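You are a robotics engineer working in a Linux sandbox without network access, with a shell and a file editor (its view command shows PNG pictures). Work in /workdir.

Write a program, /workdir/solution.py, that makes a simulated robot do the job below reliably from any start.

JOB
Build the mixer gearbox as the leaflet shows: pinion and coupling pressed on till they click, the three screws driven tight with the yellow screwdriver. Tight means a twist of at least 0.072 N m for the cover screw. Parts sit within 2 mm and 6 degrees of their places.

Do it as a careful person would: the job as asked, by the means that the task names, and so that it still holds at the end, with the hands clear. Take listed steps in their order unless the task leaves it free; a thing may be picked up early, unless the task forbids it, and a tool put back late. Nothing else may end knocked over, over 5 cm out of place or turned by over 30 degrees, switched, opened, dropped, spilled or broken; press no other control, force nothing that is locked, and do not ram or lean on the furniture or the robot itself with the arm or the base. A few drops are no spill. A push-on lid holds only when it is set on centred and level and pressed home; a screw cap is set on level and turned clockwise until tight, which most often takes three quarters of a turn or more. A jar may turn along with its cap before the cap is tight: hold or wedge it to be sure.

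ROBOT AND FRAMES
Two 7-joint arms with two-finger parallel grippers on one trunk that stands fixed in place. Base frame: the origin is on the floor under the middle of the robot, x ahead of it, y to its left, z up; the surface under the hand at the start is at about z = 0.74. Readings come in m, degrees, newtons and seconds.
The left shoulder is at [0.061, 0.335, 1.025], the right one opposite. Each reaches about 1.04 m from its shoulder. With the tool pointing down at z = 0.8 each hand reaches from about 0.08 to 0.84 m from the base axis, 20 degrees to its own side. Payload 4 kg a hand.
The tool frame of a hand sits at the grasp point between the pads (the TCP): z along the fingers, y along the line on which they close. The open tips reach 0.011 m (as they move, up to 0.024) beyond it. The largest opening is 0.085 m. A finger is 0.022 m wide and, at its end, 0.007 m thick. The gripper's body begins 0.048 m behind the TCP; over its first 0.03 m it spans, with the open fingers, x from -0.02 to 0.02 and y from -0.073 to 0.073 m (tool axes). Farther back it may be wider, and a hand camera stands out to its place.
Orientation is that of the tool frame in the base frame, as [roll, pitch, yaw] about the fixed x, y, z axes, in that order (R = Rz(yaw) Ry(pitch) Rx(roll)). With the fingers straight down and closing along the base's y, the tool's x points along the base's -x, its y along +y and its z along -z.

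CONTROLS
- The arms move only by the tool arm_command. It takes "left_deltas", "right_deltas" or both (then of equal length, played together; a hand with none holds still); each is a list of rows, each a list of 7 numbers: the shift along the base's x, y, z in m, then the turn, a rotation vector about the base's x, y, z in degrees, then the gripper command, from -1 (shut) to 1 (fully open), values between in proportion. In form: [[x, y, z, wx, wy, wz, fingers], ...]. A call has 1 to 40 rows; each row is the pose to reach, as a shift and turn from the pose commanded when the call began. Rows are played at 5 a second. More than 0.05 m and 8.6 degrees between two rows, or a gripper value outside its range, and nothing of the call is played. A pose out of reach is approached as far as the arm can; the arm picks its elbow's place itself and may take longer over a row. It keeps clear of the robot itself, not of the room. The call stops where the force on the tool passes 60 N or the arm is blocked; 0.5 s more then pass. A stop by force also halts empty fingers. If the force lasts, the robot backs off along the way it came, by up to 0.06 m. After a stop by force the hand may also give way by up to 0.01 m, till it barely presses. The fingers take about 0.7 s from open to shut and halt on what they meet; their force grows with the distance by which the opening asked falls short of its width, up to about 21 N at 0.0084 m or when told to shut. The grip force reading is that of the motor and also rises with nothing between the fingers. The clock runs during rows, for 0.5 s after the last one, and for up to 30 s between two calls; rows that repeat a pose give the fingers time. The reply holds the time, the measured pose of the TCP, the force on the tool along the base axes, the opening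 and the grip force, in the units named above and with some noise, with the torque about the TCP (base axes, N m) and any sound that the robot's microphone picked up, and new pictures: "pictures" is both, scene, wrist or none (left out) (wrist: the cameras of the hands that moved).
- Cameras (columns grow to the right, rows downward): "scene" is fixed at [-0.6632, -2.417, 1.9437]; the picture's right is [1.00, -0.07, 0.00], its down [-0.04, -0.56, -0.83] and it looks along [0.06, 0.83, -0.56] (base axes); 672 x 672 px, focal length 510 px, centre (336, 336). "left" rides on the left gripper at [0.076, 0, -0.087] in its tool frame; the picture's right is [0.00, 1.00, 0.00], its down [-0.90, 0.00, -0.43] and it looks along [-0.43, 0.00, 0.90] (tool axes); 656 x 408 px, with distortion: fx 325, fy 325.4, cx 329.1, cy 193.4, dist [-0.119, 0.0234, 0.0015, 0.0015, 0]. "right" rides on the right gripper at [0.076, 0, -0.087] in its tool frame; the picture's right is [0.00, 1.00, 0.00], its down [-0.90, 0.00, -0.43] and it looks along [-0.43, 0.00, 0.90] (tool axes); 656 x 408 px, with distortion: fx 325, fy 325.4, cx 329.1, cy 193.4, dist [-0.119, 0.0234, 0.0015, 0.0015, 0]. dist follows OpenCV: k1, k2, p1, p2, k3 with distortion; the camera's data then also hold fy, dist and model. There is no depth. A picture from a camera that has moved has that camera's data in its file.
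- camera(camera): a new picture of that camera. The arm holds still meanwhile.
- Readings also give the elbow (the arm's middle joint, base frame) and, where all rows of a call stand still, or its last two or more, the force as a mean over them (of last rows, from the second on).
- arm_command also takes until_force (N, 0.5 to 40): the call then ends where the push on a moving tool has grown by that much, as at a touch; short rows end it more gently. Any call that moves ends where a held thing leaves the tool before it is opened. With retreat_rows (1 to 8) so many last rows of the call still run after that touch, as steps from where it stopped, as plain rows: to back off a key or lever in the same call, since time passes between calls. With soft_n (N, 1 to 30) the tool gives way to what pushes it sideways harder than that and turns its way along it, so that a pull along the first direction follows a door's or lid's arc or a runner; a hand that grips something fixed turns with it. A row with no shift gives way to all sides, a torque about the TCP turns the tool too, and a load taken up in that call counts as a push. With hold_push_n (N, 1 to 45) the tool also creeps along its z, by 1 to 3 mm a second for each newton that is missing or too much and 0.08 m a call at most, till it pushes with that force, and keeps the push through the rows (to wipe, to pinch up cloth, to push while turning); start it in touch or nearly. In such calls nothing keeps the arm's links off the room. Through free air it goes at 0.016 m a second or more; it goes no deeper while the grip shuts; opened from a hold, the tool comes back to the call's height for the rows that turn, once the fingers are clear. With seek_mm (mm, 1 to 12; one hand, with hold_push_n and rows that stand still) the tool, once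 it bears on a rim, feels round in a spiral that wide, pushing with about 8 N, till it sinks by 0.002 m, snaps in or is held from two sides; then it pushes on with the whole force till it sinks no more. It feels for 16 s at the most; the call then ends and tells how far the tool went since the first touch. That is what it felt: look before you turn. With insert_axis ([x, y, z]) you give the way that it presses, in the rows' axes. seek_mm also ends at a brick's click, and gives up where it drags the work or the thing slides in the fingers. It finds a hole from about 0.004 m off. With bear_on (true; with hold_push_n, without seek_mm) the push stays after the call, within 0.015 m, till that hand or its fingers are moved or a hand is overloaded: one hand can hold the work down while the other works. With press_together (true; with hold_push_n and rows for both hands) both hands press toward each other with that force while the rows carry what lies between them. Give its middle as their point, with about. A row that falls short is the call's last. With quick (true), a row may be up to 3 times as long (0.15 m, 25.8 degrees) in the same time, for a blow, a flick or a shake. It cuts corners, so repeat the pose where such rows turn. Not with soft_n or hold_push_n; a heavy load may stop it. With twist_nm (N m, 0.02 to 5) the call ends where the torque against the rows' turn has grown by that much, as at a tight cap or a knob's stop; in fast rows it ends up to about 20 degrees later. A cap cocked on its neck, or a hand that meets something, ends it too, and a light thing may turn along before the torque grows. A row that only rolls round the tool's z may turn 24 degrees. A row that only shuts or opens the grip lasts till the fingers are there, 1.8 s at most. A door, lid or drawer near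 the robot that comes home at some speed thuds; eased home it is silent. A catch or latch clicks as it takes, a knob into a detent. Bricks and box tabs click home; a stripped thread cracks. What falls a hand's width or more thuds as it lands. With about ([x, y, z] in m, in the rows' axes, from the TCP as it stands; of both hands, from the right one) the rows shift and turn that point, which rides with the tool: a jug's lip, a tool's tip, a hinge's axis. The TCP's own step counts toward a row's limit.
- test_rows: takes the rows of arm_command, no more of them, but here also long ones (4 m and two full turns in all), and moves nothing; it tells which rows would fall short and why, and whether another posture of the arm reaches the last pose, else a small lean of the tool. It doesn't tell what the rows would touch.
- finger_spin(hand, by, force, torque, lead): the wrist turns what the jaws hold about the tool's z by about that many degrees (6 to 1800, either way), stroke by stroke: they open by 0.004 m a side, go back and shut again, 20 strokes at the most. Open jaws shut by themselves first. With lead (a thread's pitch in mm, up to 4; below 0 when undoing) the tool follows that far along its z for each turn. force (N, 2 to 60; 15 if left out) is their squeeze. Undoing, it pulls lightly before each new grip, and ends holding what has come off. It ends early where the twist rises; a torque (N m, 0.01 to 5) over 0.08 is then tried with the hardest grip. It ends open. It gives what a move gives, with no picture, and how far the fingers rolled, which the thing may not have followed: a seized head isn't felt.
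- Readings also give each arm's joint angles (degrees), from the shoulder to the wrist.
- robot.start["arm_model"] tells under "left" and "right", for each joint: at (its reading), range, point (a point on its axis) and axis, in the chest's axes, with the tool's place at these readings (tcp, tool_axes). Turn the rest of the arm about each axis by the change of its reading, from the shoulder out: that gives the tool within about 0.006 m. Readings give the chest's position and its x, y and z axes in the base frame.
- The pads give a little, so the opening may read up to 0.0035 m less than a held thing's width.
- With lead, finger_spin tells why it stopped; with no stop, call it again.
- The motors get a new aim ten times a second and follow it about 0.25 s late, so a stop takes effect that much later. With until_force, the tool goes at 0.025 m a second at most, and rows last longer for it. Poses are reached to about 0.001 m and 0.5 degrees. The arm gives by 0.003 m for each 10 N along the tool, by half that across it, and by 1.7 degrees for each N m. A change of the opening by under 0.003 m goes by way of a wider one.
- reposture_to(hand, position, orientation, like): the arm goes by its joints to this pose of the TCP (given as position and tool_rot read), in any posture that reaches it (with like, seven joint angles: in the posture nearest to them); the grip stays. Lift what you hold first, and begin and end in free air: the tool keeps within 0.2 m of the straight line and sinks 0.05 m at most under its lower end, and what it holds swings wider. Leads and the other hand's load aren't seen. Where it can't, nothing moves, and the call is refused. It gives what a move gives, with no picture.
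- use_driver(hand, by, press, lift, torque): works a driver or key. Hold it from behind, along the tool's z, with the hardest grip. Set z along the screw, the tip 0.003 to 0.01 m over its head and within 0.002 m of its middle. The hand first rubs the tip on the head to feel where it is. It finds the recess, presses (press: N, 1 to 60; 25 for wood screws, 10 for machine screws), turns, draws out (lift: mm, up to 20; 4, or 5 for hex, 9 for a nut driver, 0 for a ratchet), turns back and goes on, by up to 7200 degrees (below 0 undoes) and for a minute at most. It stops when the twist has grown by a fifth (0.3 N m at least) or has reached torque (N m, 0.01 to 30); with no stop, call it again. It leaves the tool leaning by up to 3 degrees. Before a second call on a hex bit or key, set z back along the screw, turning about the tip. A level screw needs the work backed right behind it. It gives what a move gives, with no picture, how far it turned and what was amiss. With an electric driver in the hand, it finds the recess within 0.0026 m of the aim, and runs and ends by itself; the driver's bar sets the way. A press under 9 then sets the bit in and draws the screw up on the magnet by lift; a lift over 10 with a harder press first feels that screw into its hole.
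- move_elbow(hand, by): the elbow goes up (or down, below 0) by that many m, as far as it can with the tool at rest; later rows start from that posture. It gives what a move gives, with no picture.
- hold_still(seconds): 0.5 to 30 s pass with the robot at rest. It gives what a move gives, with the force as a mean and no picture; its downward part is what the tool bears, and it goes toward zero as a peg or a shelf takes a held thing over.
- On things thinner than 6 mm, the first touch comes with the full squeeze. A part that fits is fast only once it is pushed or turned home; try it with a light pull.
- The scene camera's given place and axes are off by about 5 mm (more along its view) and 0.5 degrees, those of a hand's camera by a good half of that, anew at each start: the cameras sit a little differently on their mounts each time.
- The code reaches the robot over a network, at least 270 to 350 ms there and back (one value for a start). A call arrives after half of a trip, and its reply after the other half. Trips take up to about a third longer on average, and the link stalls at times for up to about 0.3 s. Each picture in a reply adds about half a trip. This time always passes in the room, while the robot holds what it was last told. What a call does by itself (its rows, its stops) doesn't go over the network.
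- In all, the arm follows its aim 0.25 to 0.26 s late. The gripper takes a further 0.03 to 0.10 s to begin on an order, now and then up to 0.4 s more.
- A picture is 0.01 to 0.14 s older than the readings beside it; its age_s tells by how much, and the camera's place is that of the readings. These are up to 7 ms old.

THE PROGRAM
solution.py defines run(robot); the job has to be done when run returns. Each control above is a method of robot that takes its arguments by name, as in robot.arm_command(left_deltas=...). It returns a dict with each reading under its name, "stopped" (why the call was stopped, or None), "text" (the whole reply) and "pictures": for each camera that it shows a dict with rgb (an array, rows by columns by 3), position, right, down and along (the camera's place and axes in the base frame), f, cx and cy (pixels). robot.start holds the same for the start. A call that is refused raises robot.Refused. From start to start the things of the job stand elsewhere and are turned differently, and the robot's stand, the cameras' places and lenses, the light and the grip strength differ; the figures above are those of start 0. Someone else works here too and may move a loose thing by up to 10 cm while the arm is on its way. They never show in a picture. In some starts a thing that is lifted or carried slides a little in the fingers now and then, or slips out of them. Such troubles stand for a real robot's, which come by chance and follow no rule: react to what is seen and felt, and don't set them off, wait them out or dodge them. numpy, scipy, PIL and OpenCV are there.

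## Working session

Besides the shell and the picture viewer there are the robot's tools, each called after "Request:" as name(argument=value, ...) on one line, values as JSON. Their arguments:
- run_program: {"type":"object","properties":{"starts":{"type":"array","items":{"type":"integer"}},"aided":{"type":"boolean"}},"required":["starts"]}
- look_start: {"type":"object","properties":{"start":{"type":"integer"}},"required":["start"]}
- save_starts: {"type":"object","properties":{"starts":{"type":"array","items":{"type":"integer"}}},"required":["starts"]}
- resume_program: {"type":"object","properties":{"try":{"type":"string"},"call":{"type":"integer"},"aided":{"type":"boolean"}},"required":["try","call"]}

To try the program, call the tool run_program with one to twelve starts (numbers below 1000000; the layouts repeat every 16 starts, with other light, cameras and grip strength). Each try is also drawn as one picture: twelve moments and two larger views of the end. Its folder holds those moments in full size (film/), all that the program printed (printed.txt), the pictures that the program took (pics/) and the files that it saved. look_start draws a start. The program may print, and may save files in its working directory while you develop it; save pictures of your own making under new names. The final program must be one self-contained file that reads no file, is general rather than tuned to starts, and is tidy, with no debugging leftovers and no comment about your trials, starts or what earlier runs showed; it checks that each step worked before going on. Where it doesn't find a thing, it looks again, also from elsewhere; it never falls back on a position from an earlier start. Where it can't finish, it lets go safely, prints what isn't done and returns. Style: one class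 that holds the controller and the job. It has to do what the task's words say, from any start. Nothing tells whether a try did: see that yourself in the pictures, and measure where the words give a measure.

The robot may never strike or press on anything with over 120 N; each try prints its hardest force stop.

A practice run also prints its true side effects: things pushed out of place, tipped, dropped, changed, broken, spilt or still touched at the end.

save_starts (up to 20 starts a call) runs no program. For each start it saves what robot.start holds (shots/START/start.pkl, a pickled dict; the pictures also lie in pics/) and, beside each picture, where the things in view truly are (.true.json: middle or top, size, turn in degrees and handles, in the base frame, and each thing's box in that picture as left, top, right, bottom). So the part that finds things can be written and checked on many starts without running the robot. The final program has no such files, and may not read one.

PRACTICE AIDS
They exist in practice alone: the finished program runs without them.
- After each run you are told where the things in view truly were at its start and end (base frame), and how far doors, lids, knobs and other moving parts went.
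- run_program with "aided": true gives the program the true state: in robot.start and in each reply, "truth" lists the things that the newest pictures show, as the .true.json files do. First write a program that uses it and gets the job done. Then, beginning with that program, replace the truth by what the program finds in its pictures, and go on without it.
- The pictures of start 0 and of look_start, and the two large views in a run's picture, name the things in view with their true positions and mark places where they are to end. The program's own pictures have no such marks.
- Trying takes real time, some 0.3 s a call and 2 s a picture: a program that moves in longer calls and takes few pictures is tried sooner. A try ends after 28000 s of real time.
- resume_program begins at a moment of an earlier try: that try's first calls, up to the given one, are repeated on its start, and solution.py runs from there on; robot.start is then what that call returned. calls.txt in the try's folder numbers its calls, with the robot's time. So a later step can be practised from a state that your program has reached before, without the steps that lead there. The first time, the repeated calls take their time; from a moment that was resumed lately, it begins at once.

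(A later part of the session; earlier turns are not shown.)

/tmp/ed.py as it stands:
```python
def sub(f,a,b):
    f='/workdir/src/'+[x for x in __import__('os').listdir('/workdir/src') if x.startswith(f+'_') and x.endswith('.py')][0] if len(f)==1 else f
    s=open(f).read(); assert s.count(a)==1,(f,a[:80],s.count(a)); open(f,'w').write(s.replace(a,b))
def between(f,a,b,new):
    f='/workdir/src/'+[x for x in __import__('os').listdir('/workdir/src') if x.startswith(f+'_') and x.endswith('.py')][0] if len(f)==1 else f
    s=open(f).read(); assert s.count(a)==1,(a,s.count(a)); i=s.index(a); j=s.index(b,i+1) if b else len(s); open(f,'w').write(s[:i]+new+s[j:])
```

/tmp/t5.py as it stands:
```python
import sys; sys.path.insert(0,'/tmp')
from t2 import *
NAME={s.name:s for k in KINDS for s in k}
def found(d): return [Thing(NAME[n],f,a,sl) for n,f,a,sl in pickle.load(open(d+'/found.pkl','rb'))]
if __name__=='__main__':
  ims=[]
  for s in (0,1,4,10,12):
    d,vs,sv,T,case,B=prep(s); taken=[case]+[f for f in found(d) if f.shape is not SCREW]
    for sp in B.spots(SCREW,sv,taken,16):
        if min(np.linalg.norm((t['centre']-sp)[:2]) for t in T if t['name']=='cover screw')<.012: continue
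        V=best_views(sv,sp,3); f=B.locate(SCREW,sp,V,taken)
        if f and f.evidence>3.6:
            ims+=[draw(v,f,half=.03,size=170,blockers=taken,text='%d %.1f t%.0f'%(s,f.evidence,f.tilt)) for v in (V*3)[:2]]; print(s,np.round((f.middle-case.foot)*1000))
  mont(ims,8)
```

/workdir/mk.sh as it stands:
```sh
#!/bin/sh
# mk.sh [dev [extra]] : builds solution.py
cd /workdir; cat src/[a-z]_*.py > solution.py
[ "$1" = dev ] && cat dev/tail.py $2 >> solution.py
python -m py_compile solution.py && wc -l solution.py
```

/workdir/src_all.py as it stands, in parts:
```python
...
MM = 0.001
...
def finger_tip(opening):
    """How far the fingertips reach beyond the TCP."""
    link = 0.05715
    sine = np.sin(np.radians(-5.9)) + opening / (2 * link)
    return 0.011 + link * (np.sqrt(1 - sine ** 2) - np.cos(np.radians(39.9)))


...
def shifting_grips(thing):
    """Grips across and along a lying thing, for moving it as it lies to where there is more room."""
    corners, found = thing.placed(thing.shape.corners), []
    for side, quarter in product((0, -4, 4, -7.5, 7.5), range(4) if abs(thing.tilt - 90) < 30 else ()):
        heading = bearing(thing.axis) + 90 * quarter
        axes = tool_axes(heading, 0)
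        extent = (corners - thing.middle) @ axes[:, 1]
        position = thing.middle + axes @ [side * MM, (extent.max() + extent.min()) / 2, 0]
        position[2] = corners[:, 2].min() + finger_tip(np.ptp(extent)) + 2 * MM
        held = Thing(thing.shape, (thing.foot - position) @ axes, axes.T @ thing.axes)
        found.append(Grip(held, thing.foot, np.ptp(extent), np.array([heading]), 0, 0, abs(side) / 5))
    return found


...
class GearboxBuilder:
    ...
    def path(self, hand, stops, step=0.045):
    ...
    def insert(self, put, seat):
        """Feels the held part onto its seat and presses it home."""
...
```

```bash
cd /workdir && python - <<'E'
import sys; sys.path.insert(0,'/tmp')
from ed import *
sub('f',"for side, quarter in product((0, -4, 4, -7.5, 7.5), range(4) if abs(thing.tilt - 90) < 30 else ()):","for above, side, quarter in product((2, 3.5), (0, -4, 4, -7.5, 7.5), range(4) if abs(thing.tilt - 90) < 30 else ()):")
sub('f',"finger_tip(np.ptp(extent)) + 2 * MM","finger_tip(np.ptp(extent)) + above * MM")
sub('f',"0, 0, abs(side) / 5))","0, 0, above + abs(side) / 5))")
E
./mk.sh dev; timeout 550 python dev/mock.py 6 2>&1 | tail -20; grep -vE "^     #|  S v" /tmp/mock/log.txt | cut -c1-150 | tail -22; grep "  S v" /tmp/mock/log.txt | head -3
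```

```text
1772 solution.py
Trouble: the white gear is not in the fingers as it should be.
Trouble: the black gear is not in the fingers as it should be.
Trouble: the screw is not in the fingers as it should be.
Trouble: the screwdriver is not in the fingers as it should be.
Trouble: the screwdriver is not in the fingers as it should be.
Trouble: the screwdriver is not in the fingers as it should be.
Trouble: the screwdriver is not in the fingers as it should be.
Trouble: the coupling is not in the fingers as it should be.
The gearbox is built.
   gauged [ 76.8   0.  147.9]
TIGHT t0 rt97 #701
   gauged [ 76.8   0.  147.9]
   width 0.0/33.0
  !! take_aim #723 v156: the screwdriver is not in the fingers as it should be
   set down r85/56(0, True) [ 560.1 -299.8  777.9]
stock river(-130,-265)t86_9 pling(-183,-205)9
   seen v165 screwdriver m0.60 e9.0 ?
   grasp r85/56(0, True) w 33.0/33.0 open 47 held [ 76.8  -0.  147.9] plan [ 76.8  -0.  147.9] q [  30   53    0   76 -134  -89   42]
   gauged [ 76.8   0.  147.9]
TIGHT t0 rt101 #871
   set down r85/56(0, True) [ 560.1 -299.8  777.9]
   seen v191 coupling m0.60 e9.0 ?
   width 0.0/25.4
  !! grasp #891 v191: the coupling is not in the fingers as it should be
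   set down r185/0 [ 506.6 -307.1  787.1]
stock river(-130,-265)t86_9 pling(-183,-205)9
   seen v200 coupling m0.60 e9.0 ?
   grasp r185/0 w 25.4/25.4 open 39 held [ 0.  -2.3 32.6] plan [ 0.  -2.3 32.6] q [ 4 26  0 98  0 56  6]
   insert r163/0 foot-goal [  0.   0. -49.] F [-0.2, -0.3, 0.7]
   inspect v201 m0.60 ? | case ?
MOUNTED coupling t0 rt110 #921
   S v71 over -0.2 rz 856.8 drift [-0.  0.  0.] head m0.00 [0. 0.] hd -50 sw 80 
   S v72 over -0.2 rz 856.6 drift [-0.  0.  0.] head m0.00 [0. 0.] hd -50 sw 80 
   S v73 over -0.2 rz 856.4 drift [-0.  0.  0.] head m0.60 [0. 0.] hd -50 sw 80 
```

```bash
cd /workdir && ./mk.sh dev
```

```text
1772 solution.py
```

Request:
run_program(starts=[4,6,7,8,9,10,12,14], aided=true)

```text
start 4: the program ran to its end; ended at 3276 s after 1338 calls; force stops 0; side effects: none; picture: runs/023_start4/film.png
truly, at the start (base frame, m): white gear middle [0.713, 0.274, 0.763], turned -152.0 degrees; blue gear middle [0.431, 0.102, 0.767], turned -128.0 degrees; black gear middle [0.522, 0.316, 0.78], turned 36.0 degrees; long bush middle [0.598, -0.113, 0.763], turned 37.0 degrees; short bush middle [0.405, -0.194, 0.759], turned 102.0 degrees; ball bearing middle [0.725, -0.026, 0.759], turned -150.0 degrees; gearbox cover middle [0.625, -0.23, 0.772], turned -90.0 degrees; brass pinion middle [0.605, 0.319, 0.763], turned 179.0 degrees; cover screw middle [0.504, -0.146, 0.763], turned 178.0 degrees; cover screw middle [0.39, -0.082, 0.743], turned -84.0 degrees; cover screw middle [0.714, -0.152, 0.763], turned 91.0 degrees; drive coupling middle [0.365, 0.048, 0.75], turned -104.0 degrees; cross screwdriver middle [0.46, -0.265, 0.769], turned -90.0 degrees; gear case middle [0.59, 0.0, 0.802],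 turned -90.0 degrees; green work board middle [0.565, 0.0, 0.752], turned -90.0 degrees
truly, at the end (base frame, m): black gear middle [0.59, -0.046, 0.836], turned -19.0 degrees; gearbox cover middle [0.59, -0.001, 0.855], turned -89.0 degrees; cover screw middle [0.556, -0.07, 0.846], turned 149.0 degrees; cover screw middle [0.624, -0.07, 0.846], turned 56.0 degrees; drive coupling middle [0.591, -0.048, 0.863], turned -50.0 degrees; cross screwdriver middle [0.46, -0.265, 0.769], turned -90.0 degrees
Trouble: the move was stopped: stopped in row 3 (left hand): the held thing left the tool; the commanded pose is now the measured one.
Trouble: the arm cannot change its posture.
Trouble: the arm cannot change its posture.
Trouble: the arm cannot change its posture.
Trouble: the arm cannot change its posture.
Trouble: the arm cannot change its posture.
Trouble: the arm cannot change its posture.
Trouble: the screw does not go onto its seat.
Trouble: the bit does not find the recess.
Trouble: the screwdriver has shifted in the fingers.
Trouble: the screwdriver has shifted in the fingers.
Trouble: the screwdriver has shifted in the fingers.
Trouble: the screwdriver has shifted in the fingers.
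The gearbox is built.

start 6: the program ran to its end; ended at 3134 s after 1288 calls; force stops 0; side effects: none; picture: runs/023_start6/film.png
truly, at the start (base frame, m): white gear middle [0.561, 0.143, 0.763], turned -111.0 degrees; blue gear middle [0.736, 0.042, 0.767], turned 178.0 degrees; black gear middle [0.79, -0.119, 0.78], turned -168.0 degrees; long bush middle [0.489, 0.094, 0.746], turned 90.0 degrees; short bush middle [0.815, 0.023, 0.759], turned 70.0 degrees; ball bearing middle [0.519, 0.002, 0.759], turned 5.0 degrees; gearbox cover middle [0.753, -0.379, 0.771], turned 13.0 degrees; brass pinion middle [0.586, -0.053, 0.763], turned 71.0 degrees; cover screw middle [0.496, -0.145, 0.749], turned 26.0 degrees; cover screw middle [0.539, -0.102, 0.763], turned 33.0 degrees; cover screw middle [0.701, -0.216, 0.763], turned -162.0 degrees; drive coupling middle [0.504, -0.304, 0.764], turned 158.0 degrees; cross screwdriver middle [0.56, -0.365, 0.769], turned -90.0 degrees; gear case middle [0.69, -0.1, 0.802], turned -90.0 degrees; green work board middle [0.665, -0.1, 0.752], turned -90.0 degrees
truly, at the end (base frame, m): gearbox cover middle [0.69, -0.101, 0.855], turned -90.0 degrees; brass pinion middle [0.69, -0.049, 0.819], turned 45.0 degrees; cover screw middle [0.69, -0.026, 0.846], turned 96.0 degrees; cross screwdriver middle [0.562, -0.365, 0.769], turned -89.0 degrees
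Trouble: the fingers did not close on the white gear.
Trouble: the screwdriver has shifted in the fingers.
Trouble: the screwdriver has shifted in the fingers.
Trouble: the screwdriver has shifted in the fingers.
Trouble: the screwdriver has shifted in the fingers.
Trouble: the screwdriver has shifted in the fingers.
Trouble: the screwdriver has shifted in the fingers.
The gearbox is built.

start 7: the program ran to its end; ended at 1014 s after 364 calls; force stops 0; side effects: none; picture: runs/023_start7/film.png
truly, at the start (base frame, m): white gear middle [0.463, 0.122, 0.763], turned -162.0 degrees; blue gear middle [0.383, 0.261, 0.754], turned 110.0 degrees; black gear middle [0.703, 0.271, 0.78], turned 65.0 degrees; long bush middle [0.691, -0.077, 0.763], turned 162.0 degrees; short bush middle [0.575, 0.299, 0.759], turned 154.0 degrees; ball bearing middle [0.408, -0.004, 0.759], turned -112.0 degrees; gearbox cover middle [0.625, -0.13, 0.772], turned -90.0 degrees; brass pinion middle [0.506, 0.213, 0.763], turned 38.0 degrees; cover screw middle [0.54, -0.013, 0.763], turned -168.0 degrees; cover screw middle [0.376, 0.034, 0.749], turned 110.0 degrees; cover screw middle [0.498, -0.16, 0.763], turned -105.0 degrees; drive coupling middle [0.7, -0.028, 0.764], turned 0.0 degrees; gear case middle [0.59, 0.1, 0.802], turned -90.0 degrees; cross screwdriver middle [0.46, -0.165, 0.769], turned -90.0 degrees; green work board middle [0.565, 0.1, 0.752], turned -90.0 degrees
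truly, at the end (base frame, m): gearbox cover middle [0.59, 0.1, 0.855], turned -90.0 degrees; brass pinion middle [0.59, 0.152, 0.819], turned 98.0 degrees; cover screw middle [0.59, 0.175, 0.851], turned -105.0 degrees
Trouble: there is no way to grip the screwdriver.
Trouble: there is no way to grip the screwdriver.
Trouble: there is no way to grip the screwdriver.
Trouble: there is no way to grip the screwdriver.
Trouble: there is no way to grip the screwdriver.
Trouble: there is no way to grip the screwdriver.
Trouble: there is no way to grip the screwdriver.
Trouble: there is no way to grip the screwdriver.
Trouble: there is no way to grip the screwdriver.
Trouble: there is no way to grip the screwdriver.
Not done: driving the screws tight, mounting the coupling.

start 8: the program ran to its end; ended at 3225 s after 1292 calls; force stops 0; side effects: none; picture: runs/023_start8/film.png
truly, at the start (base frame, m): white gear middle [0.282, 0.004, 0.756], turned -164.0 degrees; blue gear middle [0.59, 0.177, 0.767], turned -63.0 degrees; black gear middle [0.275, 0.14, 0.765], turned 19.0 degrees; long bush middle [0.618, -0.084, 0.763], turned -145.0 degrees; short bush middle [0.399, -0.047, 0.759], turned -179.0 degrees; ball bearing middle [0.45, -0.21, 0.759], turned 92.0 degrees; gearbox cover middle [0.512, -0.238, 0.772], turned 32.0 degrees; brass pinion middle [0.552, 0.114, 0.763], turned 70.0 degrees; cover screw middle [0.32, -0.137, 0.763], turned -167.0 degrees; cover screw middle [0.584, -0.12, 0.763], turned -169.0 degrees; cover screw middle [0.302, -0.061, 0.763], turned -112.0 degrees; drive coupling middle [0.454, 0.068, 0.764], turned -79.0 degrees; gear case middle [0.49, -0.05, 0.802], turned -90.0 degrees; green work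 board middle [0.465, -0.05, 0.752], turned -90.0 degrees; cross screwdriver middle [0.36, -0.315, 0.769], turned -90.0 degrees; leaflet middle [0.795, -0.095, 0.873], turned -101.0 degrees
truly, at the end (base frame, m): gearbox cover middle [0.49, -0.05, 0.855], turned -91.0 degrees; brass pinion middle [0.49, 0.002, 0.819], turned 70.0 degrees; cover screw middle [0.491, 0.025, 0.846], turned 162.0 degrees; drive coupling middle [0.454, 0.068, 0.764], turned -79.0 degrees; cross screwdriver middle [0.363, -0.315, 0.769], turned -90.0 degrees
Trouble: the cover does not go onto its seat.
Trouble: the move was stopped: stopped in row 7 (right hand): the held thing left the tool; the commanded pose is now the measured one.
Trouble: the bit does not find the recess.
Trouble: the bit does not find the recess.
Trouble: the bit does not find the recess.
Trouble: the bit does not find the recess.
Trouble: the bit does not find the recess.
Trouble: the bit does not find the recess.
Trouble: the bit does not find the recess.
Trouble: the bit does not find the recess.
Trouble: the bit does not find the recess.
Trouble: the bit does not find the recess.
Not done: driving the screws tight, mounting the coupling.

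start 9: the program ran to its end; ended at 2020 s after 795 calls; force stops 0; side effects: none; picture: runs/023_start9/film.png
truly, at the start (base frame, m): white gear middle [0.333, 0.01, 0.756], turned 16.0 degrees; blue gear middle [0.371, 0.277, 0.767], turned -10.0 degrees; black gear middle [0.605, 0.129, 0.78], turned 168.0 degrees; long bush middle [0.503, 0.323, 0.763], turned 59.0 degrees; short bush middle [0.463, 0.09, 0.759], turned 171.0 degrees; ball bearing middle [0.65, 0.209, 0.759], turned 30.0 degrees; gearbox cover middle [0.601, -0.215, 0.769], turned 175.0 degrees; brass pinion middle [0.365, 0.108, 0.763], turned 171.0 degrees; cover screw middle [0.411, -0.054, 0.763], turned -65.0 degrees; cover screw middle [0.387, -0.081, 0.763], turned -45.0 degrees; cover screw middle [0.347, -0.179, 0.749], turned -145.0 degrees; drive coupling middle [0.453, -0.236, 0.764], turned -179.0 degrees; gear case middle [0.54, 0.0, 0.802], turned -90.0 degrees; cross screwdriver middle [0.41, -0.265, 0.769], turned -90.0 degrees; green work board middle [0.515, 0.0, 0.752], turned -90.0 degrees
truly, at the end (base frame, m): black gear middle [0.541, -0.046, 0.836], turned -103.0 degrees; gearbox cover middle [0.541, 0.0, 0.855], turned -90.0 degrees; brass pinion middle [0.54, 0.052, 0.819], turned 72.0 degrees; cover screw middle [0.54, 0.075, 0.846], turned -105.0 degrees; drive coupling middle [0.453, -0.236, 0.764], turned -179.0 degrees; cross screwdriver middle [0.414, -0.272, 0.769], turned -92.0 degrees
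Trouble: the fingers did not close on the pinion.
Trouble: the screwdriver has shifted in the fingers.
Trouble: there is no way to grip the screwdriver.
Trouble: there is no way to grip the screwdriver.
Trouble: there is no way to grip the screwdriver.
Trouble: there is no way to grip the screwdriver.
Trouble: there is no way to grip the screwdriver.
Trouble: there is no way to grip the screwdriver.
Trouble: there is no way to grip the screwdriver.
Trouble: there is no way to grip the screwdriver.
Trouble: there is no way to grip the screwdriver.
Not done: driving the screws tight, mounting the coupling.

start 10: the program ran to its end; ended at 1038 s after 359 calls; force stops 0; side effects: none; picture: runs/023_start10/film.png
truly, at the start (base frame, m): white gear middle [0.355, 0.2, 0.763], turned -180.0 degrees; blue gear middle [0.357, 0.295, 0.767], turned -103.0 degrees; black gear middle [0.454, 0.33, 0.78], turned 77.0 degrees; long bush middle [0.559, 0.143, 0.763], turned -131.0 degrees; short bush middle [0.552, -0.076, 0.759], turned 63.0 degrees; ball bearing middle [0.464, 0.173, 0.759], turned -168.0 degrees; gearbox cover middle [0.565, -0.262, 0.768], turned -96.0 degrees; brass pinion middle [0.575, 0.043, 0.763], turned -21.0 degrees; cover screw middle [0.357, 0.048, 0.763], turned 77.0 degrees; cover screw middle [0.338, -0.085, 0.763], turned -85.0 degrees; cover screw middle [0.389, 0.061, 0.763], turned -51.0 degrees; drive coupling middle [0.406, -0.201, 0.764], turned -94.0 degrees; gear case middle [0.49, 0.05, 0.802], turned -90.0 degrees; cross screwdriver middle [0.36, -0.215, 0.769], turned -90.0 degrees; green work board middle [0.465, 0.05, 0.752], turned -90.0 degrees; leaflet middle [0.767, 0.082, 0.873], turned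 -96.0 degrees
truly, at the end (base frame, m): gearbox cover middle [0.49, 0.049, 0.855], turned -91.0 degrees; brass pinion middle [0.49, 0.101, 0.819], turned -71.0 degrees; cover screw middle [0.49, 0.124, 0.851], turned -56.0 degrees; drive coupling middle [0.41, -0.202, 0.764], turned -100.0 degrees; cross screwdriver middle [0.386, -0.215, 0.767], turned -94.0 degrees
Trouble: the fingers did not close on the long bush.
Trouble: the move was stopped: stopped in row 7 (right hand): the held thing left the tool; the commanded pose is now the measured one.
Trouble: there is no way to grip the screwdriver.
Trouble: there is no way to grip the screwdriver.
Trouble: there is no way to grip the screwdriver.
Trouble: there is no way to grip the screwdriver.
Trouble: there is no way to grip the screwdriver.
Trouble: there is no way to grip the screwdriver.
Trouble: there is no way to grip the screwdriver.
Trouble: there is no way to grip the screwdriver.
Trouble: there is no way to grip the screwdriver.
Not done: driving the screws tight, mounting the coupling.

start 12: the program ran to its end; ended at 254 s after 106 calls; force stops 0; side effects: none; picture: runs/023_start12/film.png
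truly, at the start (base frame, m): white gear middle [0.665, 0.289, 0.763], turned 54.0 degrees; blue gear middle [0.537, 0.273, 0.767], turned -59.0 degrees; black gear middle [0.656, 0.097, 0.78], turned 146.0 degrees; long bush middle [0.567, 0.193, 0.763], turned -39.0 degrees; short bush middle [0.623, -0.196, 0.759], turned -26.0 degrees; ball bearing middle [0.552, 0.149, 0.759], turned 35.0 degrees; gearbox cover middle [0.709, -0.351, 0.77], turned -102.0 degrees; brass pinion middle [0.438, 0.024, 0.747], turned -95.0 degrees; cover screw middle [0.719, -0.097, 0.763], turned -68.0 degrees; cover screw middle [0.754, -0.004, 0.763], turned 123.0 degrees; cover screw middle [0.436, -0.056, 0.749], turned -57.0 degrees; drive coupling middle [0.479, -0.039, 0.764], turned -110.0 degrees; cross screwdriver middle [0.51, -0.315, 0.769], turned -90.0 degrees; gear case middle [0.64, -0.05, 0.802], turned -90.0 degrees; green work board middle [0.615, -0.05, 0.752], turned -90.0 degrees
truly, at the end (base frame, m): white gear middle [0.665, 0.289, 0.763], turned 54.0 degrees; blue gear middle [0.537, 0.273, 0.767], turned -59.0 degrees; black gear middle [0.656, 0.097, 0.78], turned 146.0 degrees; long bush middle [0.567, 0.193, 0.763], turned -39.0 degrees; ball bearing middle [0.552, 0.149, 0.759], turned 35.0 degrees; gearbox cover middle [0.709, -0.351, 0.77], turned -102.0 degrees; brass pinion middle [0.518, 0.321, 0.761], turned -158.0 degrees; cover screw middle [0.436, -0.056, 0.749], turned -57.0 degrees; drive coupling middle [0.479, -0.039, 0.764], turned -110.0 degrees; cross screwdriver middle [0.51, -0.315, 0.769], turned -90.0 degrees
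Trouble: the arm cannot change its posture.
Trouble: the arm cannot change its posture.
Trouble: the arm cannot change its posture.
Trouble: the arm cannot change its posture.
Trouble: the arm cannot change its posture.
Trouble: the arm cannot change its posture.
Trouble: the arm cannot change its posture.
Trouble: the arm cannot change its posture.
Trouble: the arm cannot change its posture.
Trouble: the arm cannot change its posture.
Trouble: the arm cannot change its posture.
Not done: mounting the pinion, mounting the white gear, mounting the blue gear, mounting the black gear, mounting the long bush, mounting the short bush, mounting the bearing, mounting the cover, mounting the screw, mounting the screw, mounting the screw, driving the screws tight, mounting the coupling.

start 14: the program ran to its end; ended at 1752 s after 619 calls; force stops 0; side effects: none; picture: runs/023_start14/film.png
truly, at the start (base frame, m): white gear middle [0.783, 0.253, 0.763], turned -107.0 degrees; blue gear middle [0.798, 0.021, 0.767], turned 97.0 degrees; black gear middle [0.508, 0.176, 0.78], turned -12.0 degrees; long bush middle [0.609, 0.146, 0.763], turned -167.0 degrees; short bush middle [0.627, 0.324, 0.759], turned 8.0 degrees; ball bearing middle [0.569, -0.122, 0.759], turned 134.0 degrees; gearbox cover middle [0.725, -0.23, 0.772], turned -90.0 degrees; brass pinion middle [0.665, 0.255, 0.763], turned -29.0 degrees; cover screw middle [0.52, -0.025, 0.763], turned -35.0 degrees; cover screw middle [0.617, 0.035, 0.763], turned -169.0 degrees; cover screw middle [0.505, -0.127, 0.763], turned -57.0 degrees; drive coupling middle [0.504, 0.077, 0.764], turned -179.0 degrees; cross screwdriver middle [0.56, -0.265, 0.769], turned -90.0 degrees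; gear case middle [0.69, 0.0, 0.802], turned -90.0 degrees; green work board middle [0.665, 0.0, 0.752], turned -90.0 degrees
truly, at the end (base frame, m): gearbox cover middle [0.69, 0.0, 0.855], turned -90.0 degrees; brass pinion middle [0.69, 0.052, 0.819], turned -75.0 degrees; cover screw middle [0.69, 0.075, 0.851], turned -158.0 degrees; drive coupling middle [0.504, 0.077, 0.764], turned -179.0 degrees; cross screwdriver middle [0.559, -0.264, 0.769], turned -91.0 degrees
Trouble: the black gear is not where it was seen.
Trouble: the arm cannot change its posture.
Trouble: the arm cannot change its posture.
Trouble: the arm cannot change its posture.
Trouble: the arm cannot change its posture.
Trouble: the move was stopped: stopped in row 7 (right hand): the held thing left the tool; the commanded pose is now the measured one.
Trouble: the arm cannot change its posture.
Trouble: the arm cannot change its posture.
Trouble: the arm cannot change its posture.
Trouble: the arm cannot change its posture.
Trouble: the arm cannot change its posture.
Not done: driving the screws tight, mounting the coupling.
```

```bash
cd /workdir; wc -l src/*.py; cat mk.sh; cat /tmp/ed.py; ls runs | tail -12
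```

```text
  165 src/a_head.py
  181 src/b_view.py
  197 src/c_shape.py
   77 src/d_parts.py
  215 src/e_find.py
  259 src/f_plan.py
  598 src/g_job.py
 1692 total
#!/bin/sh
# mk.sh [dev [extra]] : builds solution.py
cd /workdir; cat src/[a-z]_*.py > solution.py
[ "$1" = dev ] && cat dev/tail.py $2 >> solution.py
python -m py_compile solution.py && wc -l solution.py
def sub(f,a,b):
    f='/workdir/src/'+[x for x in __import__('os').listdir('/workdir/src') if x.startswith(f+'_') and x.endswith('.py')][0] if len(f)==1 else f
    s=open(f).read(); assert s.count(a)==1,(f,a[:80],s.count(a)); open(f,'w').write(s.replace(a,b))
def between(f,a,b,new):
    f='/workdir/src/'+[x for x in __import__('os').listdir('/workdir/src') if x.startswith(f+'_') and x.endswith('.py')][0] if len(f)==1 else f
    s=open(f).read(); assert s.count(a)==1,(a,s.count(a)); i=s.index(a); j=s.index(b,i+1) if b else len(s); open(f,'w').write(s[:i]+new+s[j:])
022_start2
022_start3
022_start5
022_start7
023_start10
023_start12
023_start14
023_start4
023_start6
023_start7
023_start8
023_start9
```

```bash
cd /workdir; cat src/a_*.py src/f_plan.py
```

```text
"""Builds the mixer gearbox: finds the parts with the hand cameras, mounts them in the leaflet's order and
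drives the cover screws with the yellow screwdriver.

Lengths are in m unless a name or comment says mm; angles are in degrees.
A hand pose is [x, y, z, heading, lean]: the jaws close along a level line, the heading turns the hand about
the vertical (0: camera on the robot's side) and the lean swings the fingers towards the camera's side.
"""
from collections import Counter
from dataclasses import dataclass, replace
from functools import cached_property, lru_cache, partial
from itertools import product

import cv2
import numpy as np
from scipy.ndimage import maximum_filter
from scipy.optimize import least_squares, linear_sum_assignment
from scipy.spatial.transform import Rotation

MM = 0.001
UP = np.array([0.0, 0.0, 1.0])
HANDS = ('left', 'right')
SIDE = {'left': 1, 'right': -1}

# The robot.
UPPER_ARM, FOREARM, WRIST_TO_TCP = 0.4208, 0.3143, 0.3095
CAMERA_PLACE = np.array([0.076, 0.0, -0.087])
CAMERA_ALONG = np.array([-0.43, 0.0, 0.903])
FULLY_OPEN = 0.085
USUAL = (0, False)  # a posture: the elbow's outward swing, and whether the wrist is flipped
SWING = 0.06  # extra height for a change of posture, during which the hand may sink
PARKED = {hand: np.array([0.4, 0.55 * SIDE[hand], 1.0]) for hand in HANDS}
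MIDWAY = {hand: np.array([0.52, 0.27 * SIDE[hand], 1.03]) for hand in HANDS}


class Trouble(Exception):
    """A step did not work."""


class Missing(Trouble):
    """A thing is nowhere to be seen."""


# ---------------------------------------------------------------- geometry and kinematics

def unit(v):
    return v / np.linalg.norm(v, axis=-1, keepdims=True)


def turn(axis, angle):
    return Rotation.from_rotvec(unit(np.asarray(axis, float)) * angle, degrees=True).as_matrix()


def dot(a, b):
    return (a * b).sum(-1)


def ramp(value, zero, one):
    return np.clip((value - zero) / (one - zero), 0, 1)


def level(angle):
    """The level unit vector of this bearing."""
    angle = np.radians(angle)
    return np.stack([np.cos(angle), np.sin(angle), 0 * angle], -1)


def bearing(v):
    return np.degrees(np.arctan2(v[..., 1], v[..., 0]))


def wrap(angle):
    return (angle + 180) % 360 - 180


def tool_axes(heading, lean):
    out, swing = level(heading), level(lean)
    c, s = swing[..., :1], swing[..., 1:2]
    return np.stack([s * UP - c * out, level(heading + 90), -c * UP - s * out], -1)


def shoulder(hand):
    return np.array([0.06, 0.335 * SIDE[hand], 1.025])


def hand_pose(hand, position, heading, lean, flipped=False):
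    """A pose whose heading is counted so that the wrist never has to pass the end of its range."""
    end = bearing(position - shoulder(hand)) - 180 * flipped
    heading = end + (heading - end) % 360
    return np.stack(np.broadcast_arrays(*np.moveaxis(position, -1, 0), heading, lean), -1)


def raised(pose, by):
    return pose + np.multiply.outer(by, [0, 0, 1, 0, 0])


def swung(pose, centre, angle):
    """The pose turned about the vertical through the centre."""
    return np.array([*centre + turn(UP, angle) @ (pose[:3] - centre), pose[3] + angle, pose[4]])


def elbow_frame(hand, wrist):
    line = unit(wrist - shoulder(hand))
    up = unit(UP - line * line[..., 2:])
    return line, up, SIDE[hand] * np.cross(up, line)


def joint_angles(hand, pose, swivel, flipped):
    """Joint angles and elbow for poses, with the elbow swung outward by swivel and the wrist flipped or not."""
    def angle(a, b, about):
        return np.degrees(np.arctan2(dot(np.cross(a, b), about), dot(a, b)))

    axes, side = tool_axes(pose[..., 3], pose[..., 4]), SIDE[hand]
    wrist = pose[..., :3] - WRIST_TO_TCP * axes[..., 2]
    span = np.linalg.norm(wrist - shoulder(hand), axis=-1, keepdims=True)
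    along = np.minimum((UPPER_ARM ** 2 - FOREARM ** 2 + span ** 2) / (2 * span), UPPER_ARM - 1e-6)
    line, up, out = elbow_frame(hand, wrist)
    c, s, _ = level(swivel)
    elbow = shoulder(hand) + along * line + np.sqrt(UPPER_ARM ** 2 - along ** 2) * (c * up + s * out)
    upper, fore = unit(elbow - shoulder(hand)), unit(wrist - elbow)
    axis4, axis6 = unit(np.cross(upper, fore)), unit(np.cross(fore, axes[..., 2])) * (-1 if flipped else 1)
    return np.stack([-side * bearing(upper), np.degrees(np.arccos(upper[..., 2])),
                     side * angle(np.cross(UP, upper), axis4, upper), angle(upper, fore, axis4),
                     side * angle(axis4, axis6, fore), angle(fore, axes[..., 2], axis6),
                     side * angle(axis6, -axes[..., 1], axes[..., 2])], -1), elbow


def ease(hand, pose, posture=USUAL):
    """By about how many degrees the joints stay within their working ranges; below 0 the pose is out of reach."""
    q, elbow = joint_angles(hand, pose, *posture)
    wrist = pose[..., :3] - WRIST_TO_TCP * tool_axes(pose[..., 3], pose[..., 4])[..., 2]
    return np.min([2 * (q[..., 1] - 11), q[..., 3] - 20, 2 * (138 - q[..., 3]), 165 - abs(q[..., 4]),
                   2 * (112 - abs(q[..., 5])), abs(q[..., 5]) - 10, 150 - abs(q[..., 6]), 300 * (elbow[..., 2] - 0.97),
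                   500 * (wrist[..., 2] - 0.84), 300 * (np.hypot(wrist[..., 0], wrist[..., 1]) - 0.25)], axis=0)


def viewpoint(hand, target, distance, facing, lean, floor=0.92):
    """The reachable pose nearest to the one from which the camera looks at the target from this distance."""
    radial = bearing(target - shoulder(hand))
    leans, shifts = (values.ravel() for values in np.meshgrid(lean + np.arange(-30, 11, 5), np.arange(-0.3, 0.2, 0.01)))
    positions = target - tool_axes(radial + facing + 0 * leans, leans) @ (distance * CAMERA_ALONG + CAMERA_PLACE)
    positions[:, 2] = np.maximum(positions[:, 2], floor)
    poses = hand_pose(hand, positions + np.outer(shifts, level(radial)), radial + facing, leans)
    return poses[np.argmin(300 * abs(shifts) + abs(leans - lean) + 1000 * (ease(hand, poses) < 3))]


def finger_tip(opening):
    """How far the fingertips reach beyond the TCP."""
    link = 0.05715
    sine = np.sin(np.radians(-5.9)) + opening / (2 * link)
    return 0.011 + link * (np.sqrt(1 - sine ** 2) - np.cos(np.radians(39.9)))


def finger_boxes(opening):
    """The corners of boxes, in tool axes, that hold the two fingers with their links."""
    inner, tip = opening / 2 / MM, finger_tip(opening) / MM
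    knuckle = -62 - 0.3 * opening / MM
    sections = [(11, [(inner, tip), (inner + 7.5, tip), (inner + 7.5, tip - 38), (inner, tip - 38)]),
                (11, [(inner + 7, tip - 5), (inner + 13.5, tip - 8), (inner + 13.5, tip - 38), (inner + 7, tip - 38)]),
                (14, [(inner + 2, tip - 38), (inner + 27, tip - 38), (inner + 33, tip - 46), (inner + 2, tip - 52)]),
                (8, [(inner + 20, tip - 42), (inner + 33, tip - 44), (64 + inner / 5, knuckle), (50, knuckle - 12)]),
                (20, [(inner + 2, tip - 43), (inner + 15, tip - 43), (24, -72), (5, -72)])]
    return [np.array([(x, side * y, z) for x in (-half, half) for y, z in corners]) * MM
            for half, corners in sections for side in (-1, 1)]


# ---------------------------------------------------------------- planning grips

def filled(corners, spacing):
    """Points all through a box with these eight corners: two quadrangles, one above the other."""
    box = corners.reshape(2, 4, 3)[:, [0, 1, 3, 2]].reshape(2, 2, 2, 3)
    for axis in range(3):
        count = int(np.linalg.norm(np.diff(box, axis=axis), axis=-1).max() / spacing) + 2
        box = np.linspace(box.take(0, axis), box.take(1, axis), count, axis=axis)
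    return box.reshape(-1, 3)


@lru_cache(maxsize=None)
def hand_underside(lean, opening_mm):
    """The lowest points of the hand, from the TCP, at heading 0."""
    body = [((-40, 40), (-40, 40), (-150, -72)), ((59, 100), (-15, 15), (-130, -69)), ((-56, -33), (-19, 19), (-118, -82)),
            ((-52, 83), (-53, 53), (-175, -127)), ((-52, 52), (-52, 52), (-370, -150))]
    points = [filled(box, 3 * MM) for box in finger_boxes(opening_mm * MM)]
    points += [filled(np.array([(x, y, z) for x in xs for y, z in rectangle(*ys, *zs)]) * MM, 7 * MM) for xs, ys, zs in body]
    points = np.vstack(points) @ tool_axes(0, lean).T
    points = points[np.argsort(points[:, 2])]
    size = np.where(np.linalg.norm(points, axis=1, keepdims=True) < 0.04, 1.5 * MM, 5 * MM)
    return points[np.unique((np.round(points[:, :2] / size) * size) @ [1, 1e4], return_index=True)[1]]


def tops(thing, points):
    """The height of the thing's top over these points; 0 beside it."""
    shares = thing.shape.entries(thing.local(points * [1, 1, 0] + UP), -thing.axes[2])
    return np.maximum(1 - shares.min(-1), 0)


class Relief:
    """The heights of all that is on the bench, grown by several margins, for keeping the hand clear of it."""
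    MARGINS = (1, 2, 4, 8)

    def __init__(self, bench, things, clutter):
        self.bench, self.grid = bench, level_grid(bench.board.foot, 0, (0.4, 0.6), MM)
        behind = bench.board.local(self.grid)[..., 0] - bench.half[0] - 0.02
        leaflet = bench.board.foot[2] + np.minimum(behind * np.tan(np.radians(62)), 0.28)
        heights = np.where(behind > 0, leaflet, 0)
        heights[self.cells(clutter)] = bench.top + 0.0105
        for thing in things:
            rows, columns = self.cells(thing.placed(thing.shape.corners))
            window = np.s_[rows.min():rows.max() + 1, columns.min():columns.max() + 1]
            heights[window] = np.maximum(heights[window], tops(thing, self.grid[window]))
        self.taken = heights > 0
        ground = bench.ground(self.grid) + 1.3 * MM
        self.layers = [cv2.dilate(np.maximum(ground, heights + min(margin, 3) * MM).astype(np.float32),
                                  cv2.getStructuringElement(cv2.MORPH_ELLIPSE, (2 * margin + 1,) * 2)) for margin in self.MARGINS]

    def cells(self, points):
        return tuple(np.clip(((points[..., i] - self.grid[0, 0, i]) / MM + 0.5).astype(int), 0, self.grid.shape[i] - 1) for i in (0, 1))

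    def room(self, positions, headings, lean, opening):
        """How many of the margins the hand keeps at each of these places."""
        axes = np.stack([level(headings), level(headings + 90), UP + 0 * positions], 1)
        points = positions[:, None] + hand_underside(round(lean), round(opening / MM)) @ axes
        near = points[..., 2] < self.layers[-1][self.cells(points)]
        owners, points = np.nonzero(near)[0], points[near]
        return sum(np.bincount(owners, points[:, 2] < layer[self.cells(points)], len(headings)) == 0 for layer in self.layers)

    def free_spots(self, radius, count):
        """Places on the board with most room round them."""
        free = self.bench.on_board(self.grid) & ~self.taken
        space = np.minimum(cv2.distanceTransform(free.astype(np.uint8), cv2.DIST_L2, 5) * MM, radius + 0.04)
        score = space - 0.05 * np.linalg.norm(self.grid[..., :2] - (0.47, 0), axis=-1)
        spots = []
        for _ in range(count):
            best = np.unravel_index(score.argmax(), score.shape)
            if space[best] > radius + 0.01:
                spots.append(np.array([*self.grid[best][:2], self.bench.top]))
            score[np.linalg.norm(self.grid - self.grid[best], axis=-1) < 0.09] = -1
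        return spots


@dataclass
class Grip:
    """A way to hold a thing: held is the thing in tool axes, foot its place and pitch its tilt about the jaws' line."""
    held: Thing
    foot: np.ndarray
    width: float
    headings: np.ndarray
    lean: float
    pitch: float
    cost: float


@dataclass
class Reach:
    """A pose of a hand, with the posture and the opening that go with it."""
    hand: str
    pose: np.ndarray
    posture: tuple
    opening: float
    cost: float


@dataclass
class Plan:
    grip: Grip
    take: Reach
    put: Reach
    goal: Thing


def handle_grips(driver):
    """Grips on the screwdriver's handle, slanting so that the hand camera sees the bit and the arm reaches far."""
    heading, lean = bearing(driver.axis), driver.tilt - 30
    axes = tool_axes(heading, lean)
    for cost, (along, above) in enumerate(product((166, 160, 152), (6, 7.5, 9, 11))):
        position = driver.placed([0, 0, along * MM]) + above * MM * UP
        held = Thing(DRIVER, (driver.foot - position) @ axes, axes.T @ driver.axes)
        yield Grip(held, driver.foot, 0.033, np.array([heading]), lean, driver.tilt, cost / 2)


def grips(thing):
    """The ways to grip the thing as it stands or lies, the most promising first."""
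    shape, found = thing.shape, []
    if shape.flats and thing.tilt < 20:
        choices = [np.array([bearing(thing.axes @ level(flat)) - 90]) for flat in shape.flats]
    elif thing.tilt < 1:
        choices = [np.arange(0.0, 360, 10)]
    else:
        choices = [np.array([bearing(thing.axis) + half]) for half in (0, 180)]
    for headings in choices:
        out, across = level(headings[0]), level(headings[0] + 90)
        squared = thing.moved(0, turn(out, np.degrees(np.arcsin(thing.axis @ across))))
        pitch = np.degrees(np.arctan2(squared.axis @ out, squared.axis[2]))
        leans = [lean for lean in range(-30, 66, 5) if -35 < lean - pitch < 96 and (thing.tilt > 20 or abs(lean) <= 30)]
        for rank, (low, high) in enumerate(shape.holds):
            extent = shape.corners[np.isclose(shape.corners[:, 2], high)] @ (across @ squared.axes)
            width, tip = np.ptp(extent), finger_tip(np.ptp(extent))
            ledge = np.hypot(*shape.corners[shape.corners[:, 2] <= low + 1e-6, :2].T).max() > width / 2 + 1.5 * MM + 0.004 * (shape is COUPLING)
            band = squared.placed(np.outer(np.linspace(low, high, 12), UP)) + across * (extent.max() + extent.min()) / 2
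            pad = np.array([(x, 0, z) for x in (-0.011, 0.011) for z in (tip, tip - 0.038)])
            for lean, side, depth in product(leans, (0, -4, 4, -7.5, 7.5), (-2, 0, 1, 2, 3, 4, 5, 6.5, 8)):
                axes = tool_axes(headings[0], lean)
                position = band.mean(0) - axes @ [side * MM, 0, tip - depth * MM]
                on_pad = (band - position) @ axes
                contact = ramp(np.minimum(0.011 - abs(on_pad[:, 0]), tip - on_pad[:, 2]), 0, 2.5 * MM).mean()
                if contact * (high - low) < 2.5 * MM or ledge and squared.local(position + pad @ axes.T)[:, 2].min() < low + 1.2 * MM:
                    continue
                cost = (4 * max(0, 1 - contact * max(1, (high - low) / 0.009)) + (abs(lean) + abs(lean - pitch)) / 25
                        + abs(side) / 10 + abs(depth - 4.9) / 20 + rank)
                held = Thing(shape, (squared.foot - position) @ axes, axes.T @ squared.axes)
                found.append(Grip(held, squared.foot, width, headings, lean, pitch, cost))
    return sorted(found, key=lambda grip: grip.cost)


def shifting_grips(thing):
    """Grips across and along a lying thing, for moving it as it lies to where there is more room."""
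    corners, found = thing.placed(thing.shape.corners), []
    for above, side, quarter in product((2, 3.5), (0, -4, 4, -7.5, 7.5), range(4) if abs(thing.tilt - 90) < 30 else ()):
        heading = bearing(thing.axis) + 90 * quarter
        axes = tool_axes(heading, 0)
        extent = (corners - thing.middle) @ axes[:, 1]
        position = thing.middle + axes @ [side * MM, (extent.max() + extent.min()) / 2, 0]
        position[2] = corners[:, 2].min() + finger_tip(np.ptp(extent)) + above * MM
        held = Thing(thing.shape, (thing.foot - position) @ axes, axes.T @ thing.axes)
        found.append(Grip(held, thing.foot, np.ptp(extent), np.array([heading]), 0, 0, above + abs(side) / 5))
    return found


def overhead(pose, ceiling, held=None):
    """The pose, raised if need be until the hand and what it holds are above the ceiling."""
    lean = pose[..., 4].flat[0]
    lowest = hand_underside(round(lean), 0)[:, 2].min()
    if held:
        lowest = min(lowest, (held.placed(held.shape.corners) @ tool_axes(0, lean)[2]).min())
    return raised(pose, np.maximum(0, ceiling - lowest - pose[..., 2]))


class Planner:
    """Chooses hand, grip and poses for taking a thing from where it lies to one of some goals.

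    postures tells for each hand that may be used what each of its postures costs."""
    CROWDING = np.array([np.inf, 3, 1.5, 0.5, 0])
    TAKING = {7 * MM: 0, 4.5 * MM: 0.5, 3 * MM: 1.5}
    PUTTING = {6 * MM: 0, 3 * MM: 0.3}

    def __init__(self, relief, ceiling, poses, postures):
        self.relief, self.ceiling, self.poses, self.postures, self.strains = relief, ceiling, poses, postures, {}

    def strain(self, hand, positions, headings, lean, held):
        """What these poses cost the arm in each of the postures."""
        poses, other = hand_pose(hand, positions, headings, lean), HANDS[hand == 'left']
        wrists = positions - WRIST_TO_TCP * tool_axes(headings, lean)[..., 2]
        apart = np.min([np.linalg.norm((points - PARKED[other])[:, :2], axis=1) for points in (positions, wrists)], axis=0)
        effort = abs(poses[:, 3] - self.poses[hand][3]) / 400 + np.linalg.norm(positions - self.poses[hand][:3], axis=1)
        costs = []
        for posture, extra in self.postures[hand].items():
            high = raised(overhead(poses, self.ceiling, held), 0 if posture == USUAL else SWING)
            slack = ease(hand, np.stack([poses, high]), posture).min(0)
            costs.append(np.where((slack > 0) & (apart > 0.27), 2 * ramp(slack, 20, 0) + effort + extra, np.inf))
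        return np.array(costs)

    def reaches(self, grip, foot, headings, lean, gaps, limits):
        """For each hand, the best way within its limit to hold the thing with its foot at this place."""
        positions = foot - tool_axes(headings, lean) @ grip.held.foot
        key = (*np.round(foot, 2), headings[0], len(headings), lean, grip.width)
        if key not in self.strains:
            self.strains[key] = {hand: self.strain(hand, positions, headings, lean, grip.held) for hand in self.postures}
        strains = self.strains[key]
        tried = np.any([strains[hand].min(0) < limit for hand, limit in limits.items()], axis=0)
        crowding = np.full((len(gaps), len(headings)), np.inf)
        if tried.any():
            room = self.relief.room(positions[tried], headings[tried], lean, grip.width)
            tried[tried], room = room > 0, room[room > 0]
            for row, (gap, extra) in zip(crowding, gaps.items()):
                opened = self.relief.room(positions[tried], headings[tried], lean, grip.width + 2 * gap)
                row[tried] = self.CROWDING[np.minimum(room, opened)] + extra
        best = {}
        for hand, limit in limits.items():
            costs = strains[hand].min(0) + crowding.min(0)
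            i = costs.argmin()
            if costs[i] < limit:
                posture, gap = list(self.postures[hand])[strains[hand][:, i].argmin()], list(gaps)[crowding[:, i].argmin()]
                best[hand] = Reach(hand, hand_pose(hand, positions[i], headings[i], lean), posture, grip.width + 2 * gap, costs[i])
        return best

    def puts(self, grip, goal, loosely, limits):
        """The ways to bring the gripped thing to the goal; loosely, it may be set down with some tilt left."""
        lean, foot, shape = grip.lean - grip.pitch, goal.foot, goal.shape
        spare = lean - np.clip(lean, -30, 65) if loosely else 0
        if abs(spare) > shape.steady:
            return {}
        if loosely:
            foot = foot - UP * (shape.corners @ (tool_axes(0, lean - spare) @ grip.held.axes)[2]).min()
        headings = np.arange(0.0, 360, 10)
        if shape is COVER:
            headings = np.array([bearing(goal.axes[:, 0]) - bearing(tool_axes(0, lean) @ grip.held.axes[:, 0])])
        extra = abs(spare) / 6
        found = self.reaches(grip, foot, headings, lean - spare, self.PUTTING, {hand: limit - extra for hand, limit in limits.items()})
        return {hand: replace(reach, cost=reach.cost + extra) for hand, reach in found.items()}

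    def resting_places(self, shape, axes):
        return [Thing(shape, spot, axes) for spot in self.relief.free_spots(shape.radius, 5)]

    def takes(self, grip, limit):
        return self.reaches(grip, grip.foot, grip.headings, grip.lean, self.TAKING, dict.fromkeys(self.postures, limit))

    def borrow(self, tool):
        """A plan for taking a tool and putting it back where it lay."""
        plans = [Plan(grip, take, take, tool) for grip in handle_grips(tool) for take in self.takes(grip, 30).values()]
        return min(plans, key=lambda plan: plan.grip.cost + plan.take.cost, default=None)

    def plan(self, choices, goals, loosely=False):
        best, limit = None, 30
        for grip in choices:
            if grip.cost > limit:
                break
            takes = self.takes(grip, limit - grip.cost)
            for goal in goals if takes else ():
                limits = {hand: limit - grip.cost - take.cost for hand, take in takes.items()}
                for hand, put in self.puts(grip, goal, loosely, limits).items():
                    if grip.cost + takes[hand].cost + put.cost < limit:
                        best, limit = Plan(grip, takes[hand], put, goal), grip.cost + takes[hand].cost + put.cost - 0.2
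        return best
```

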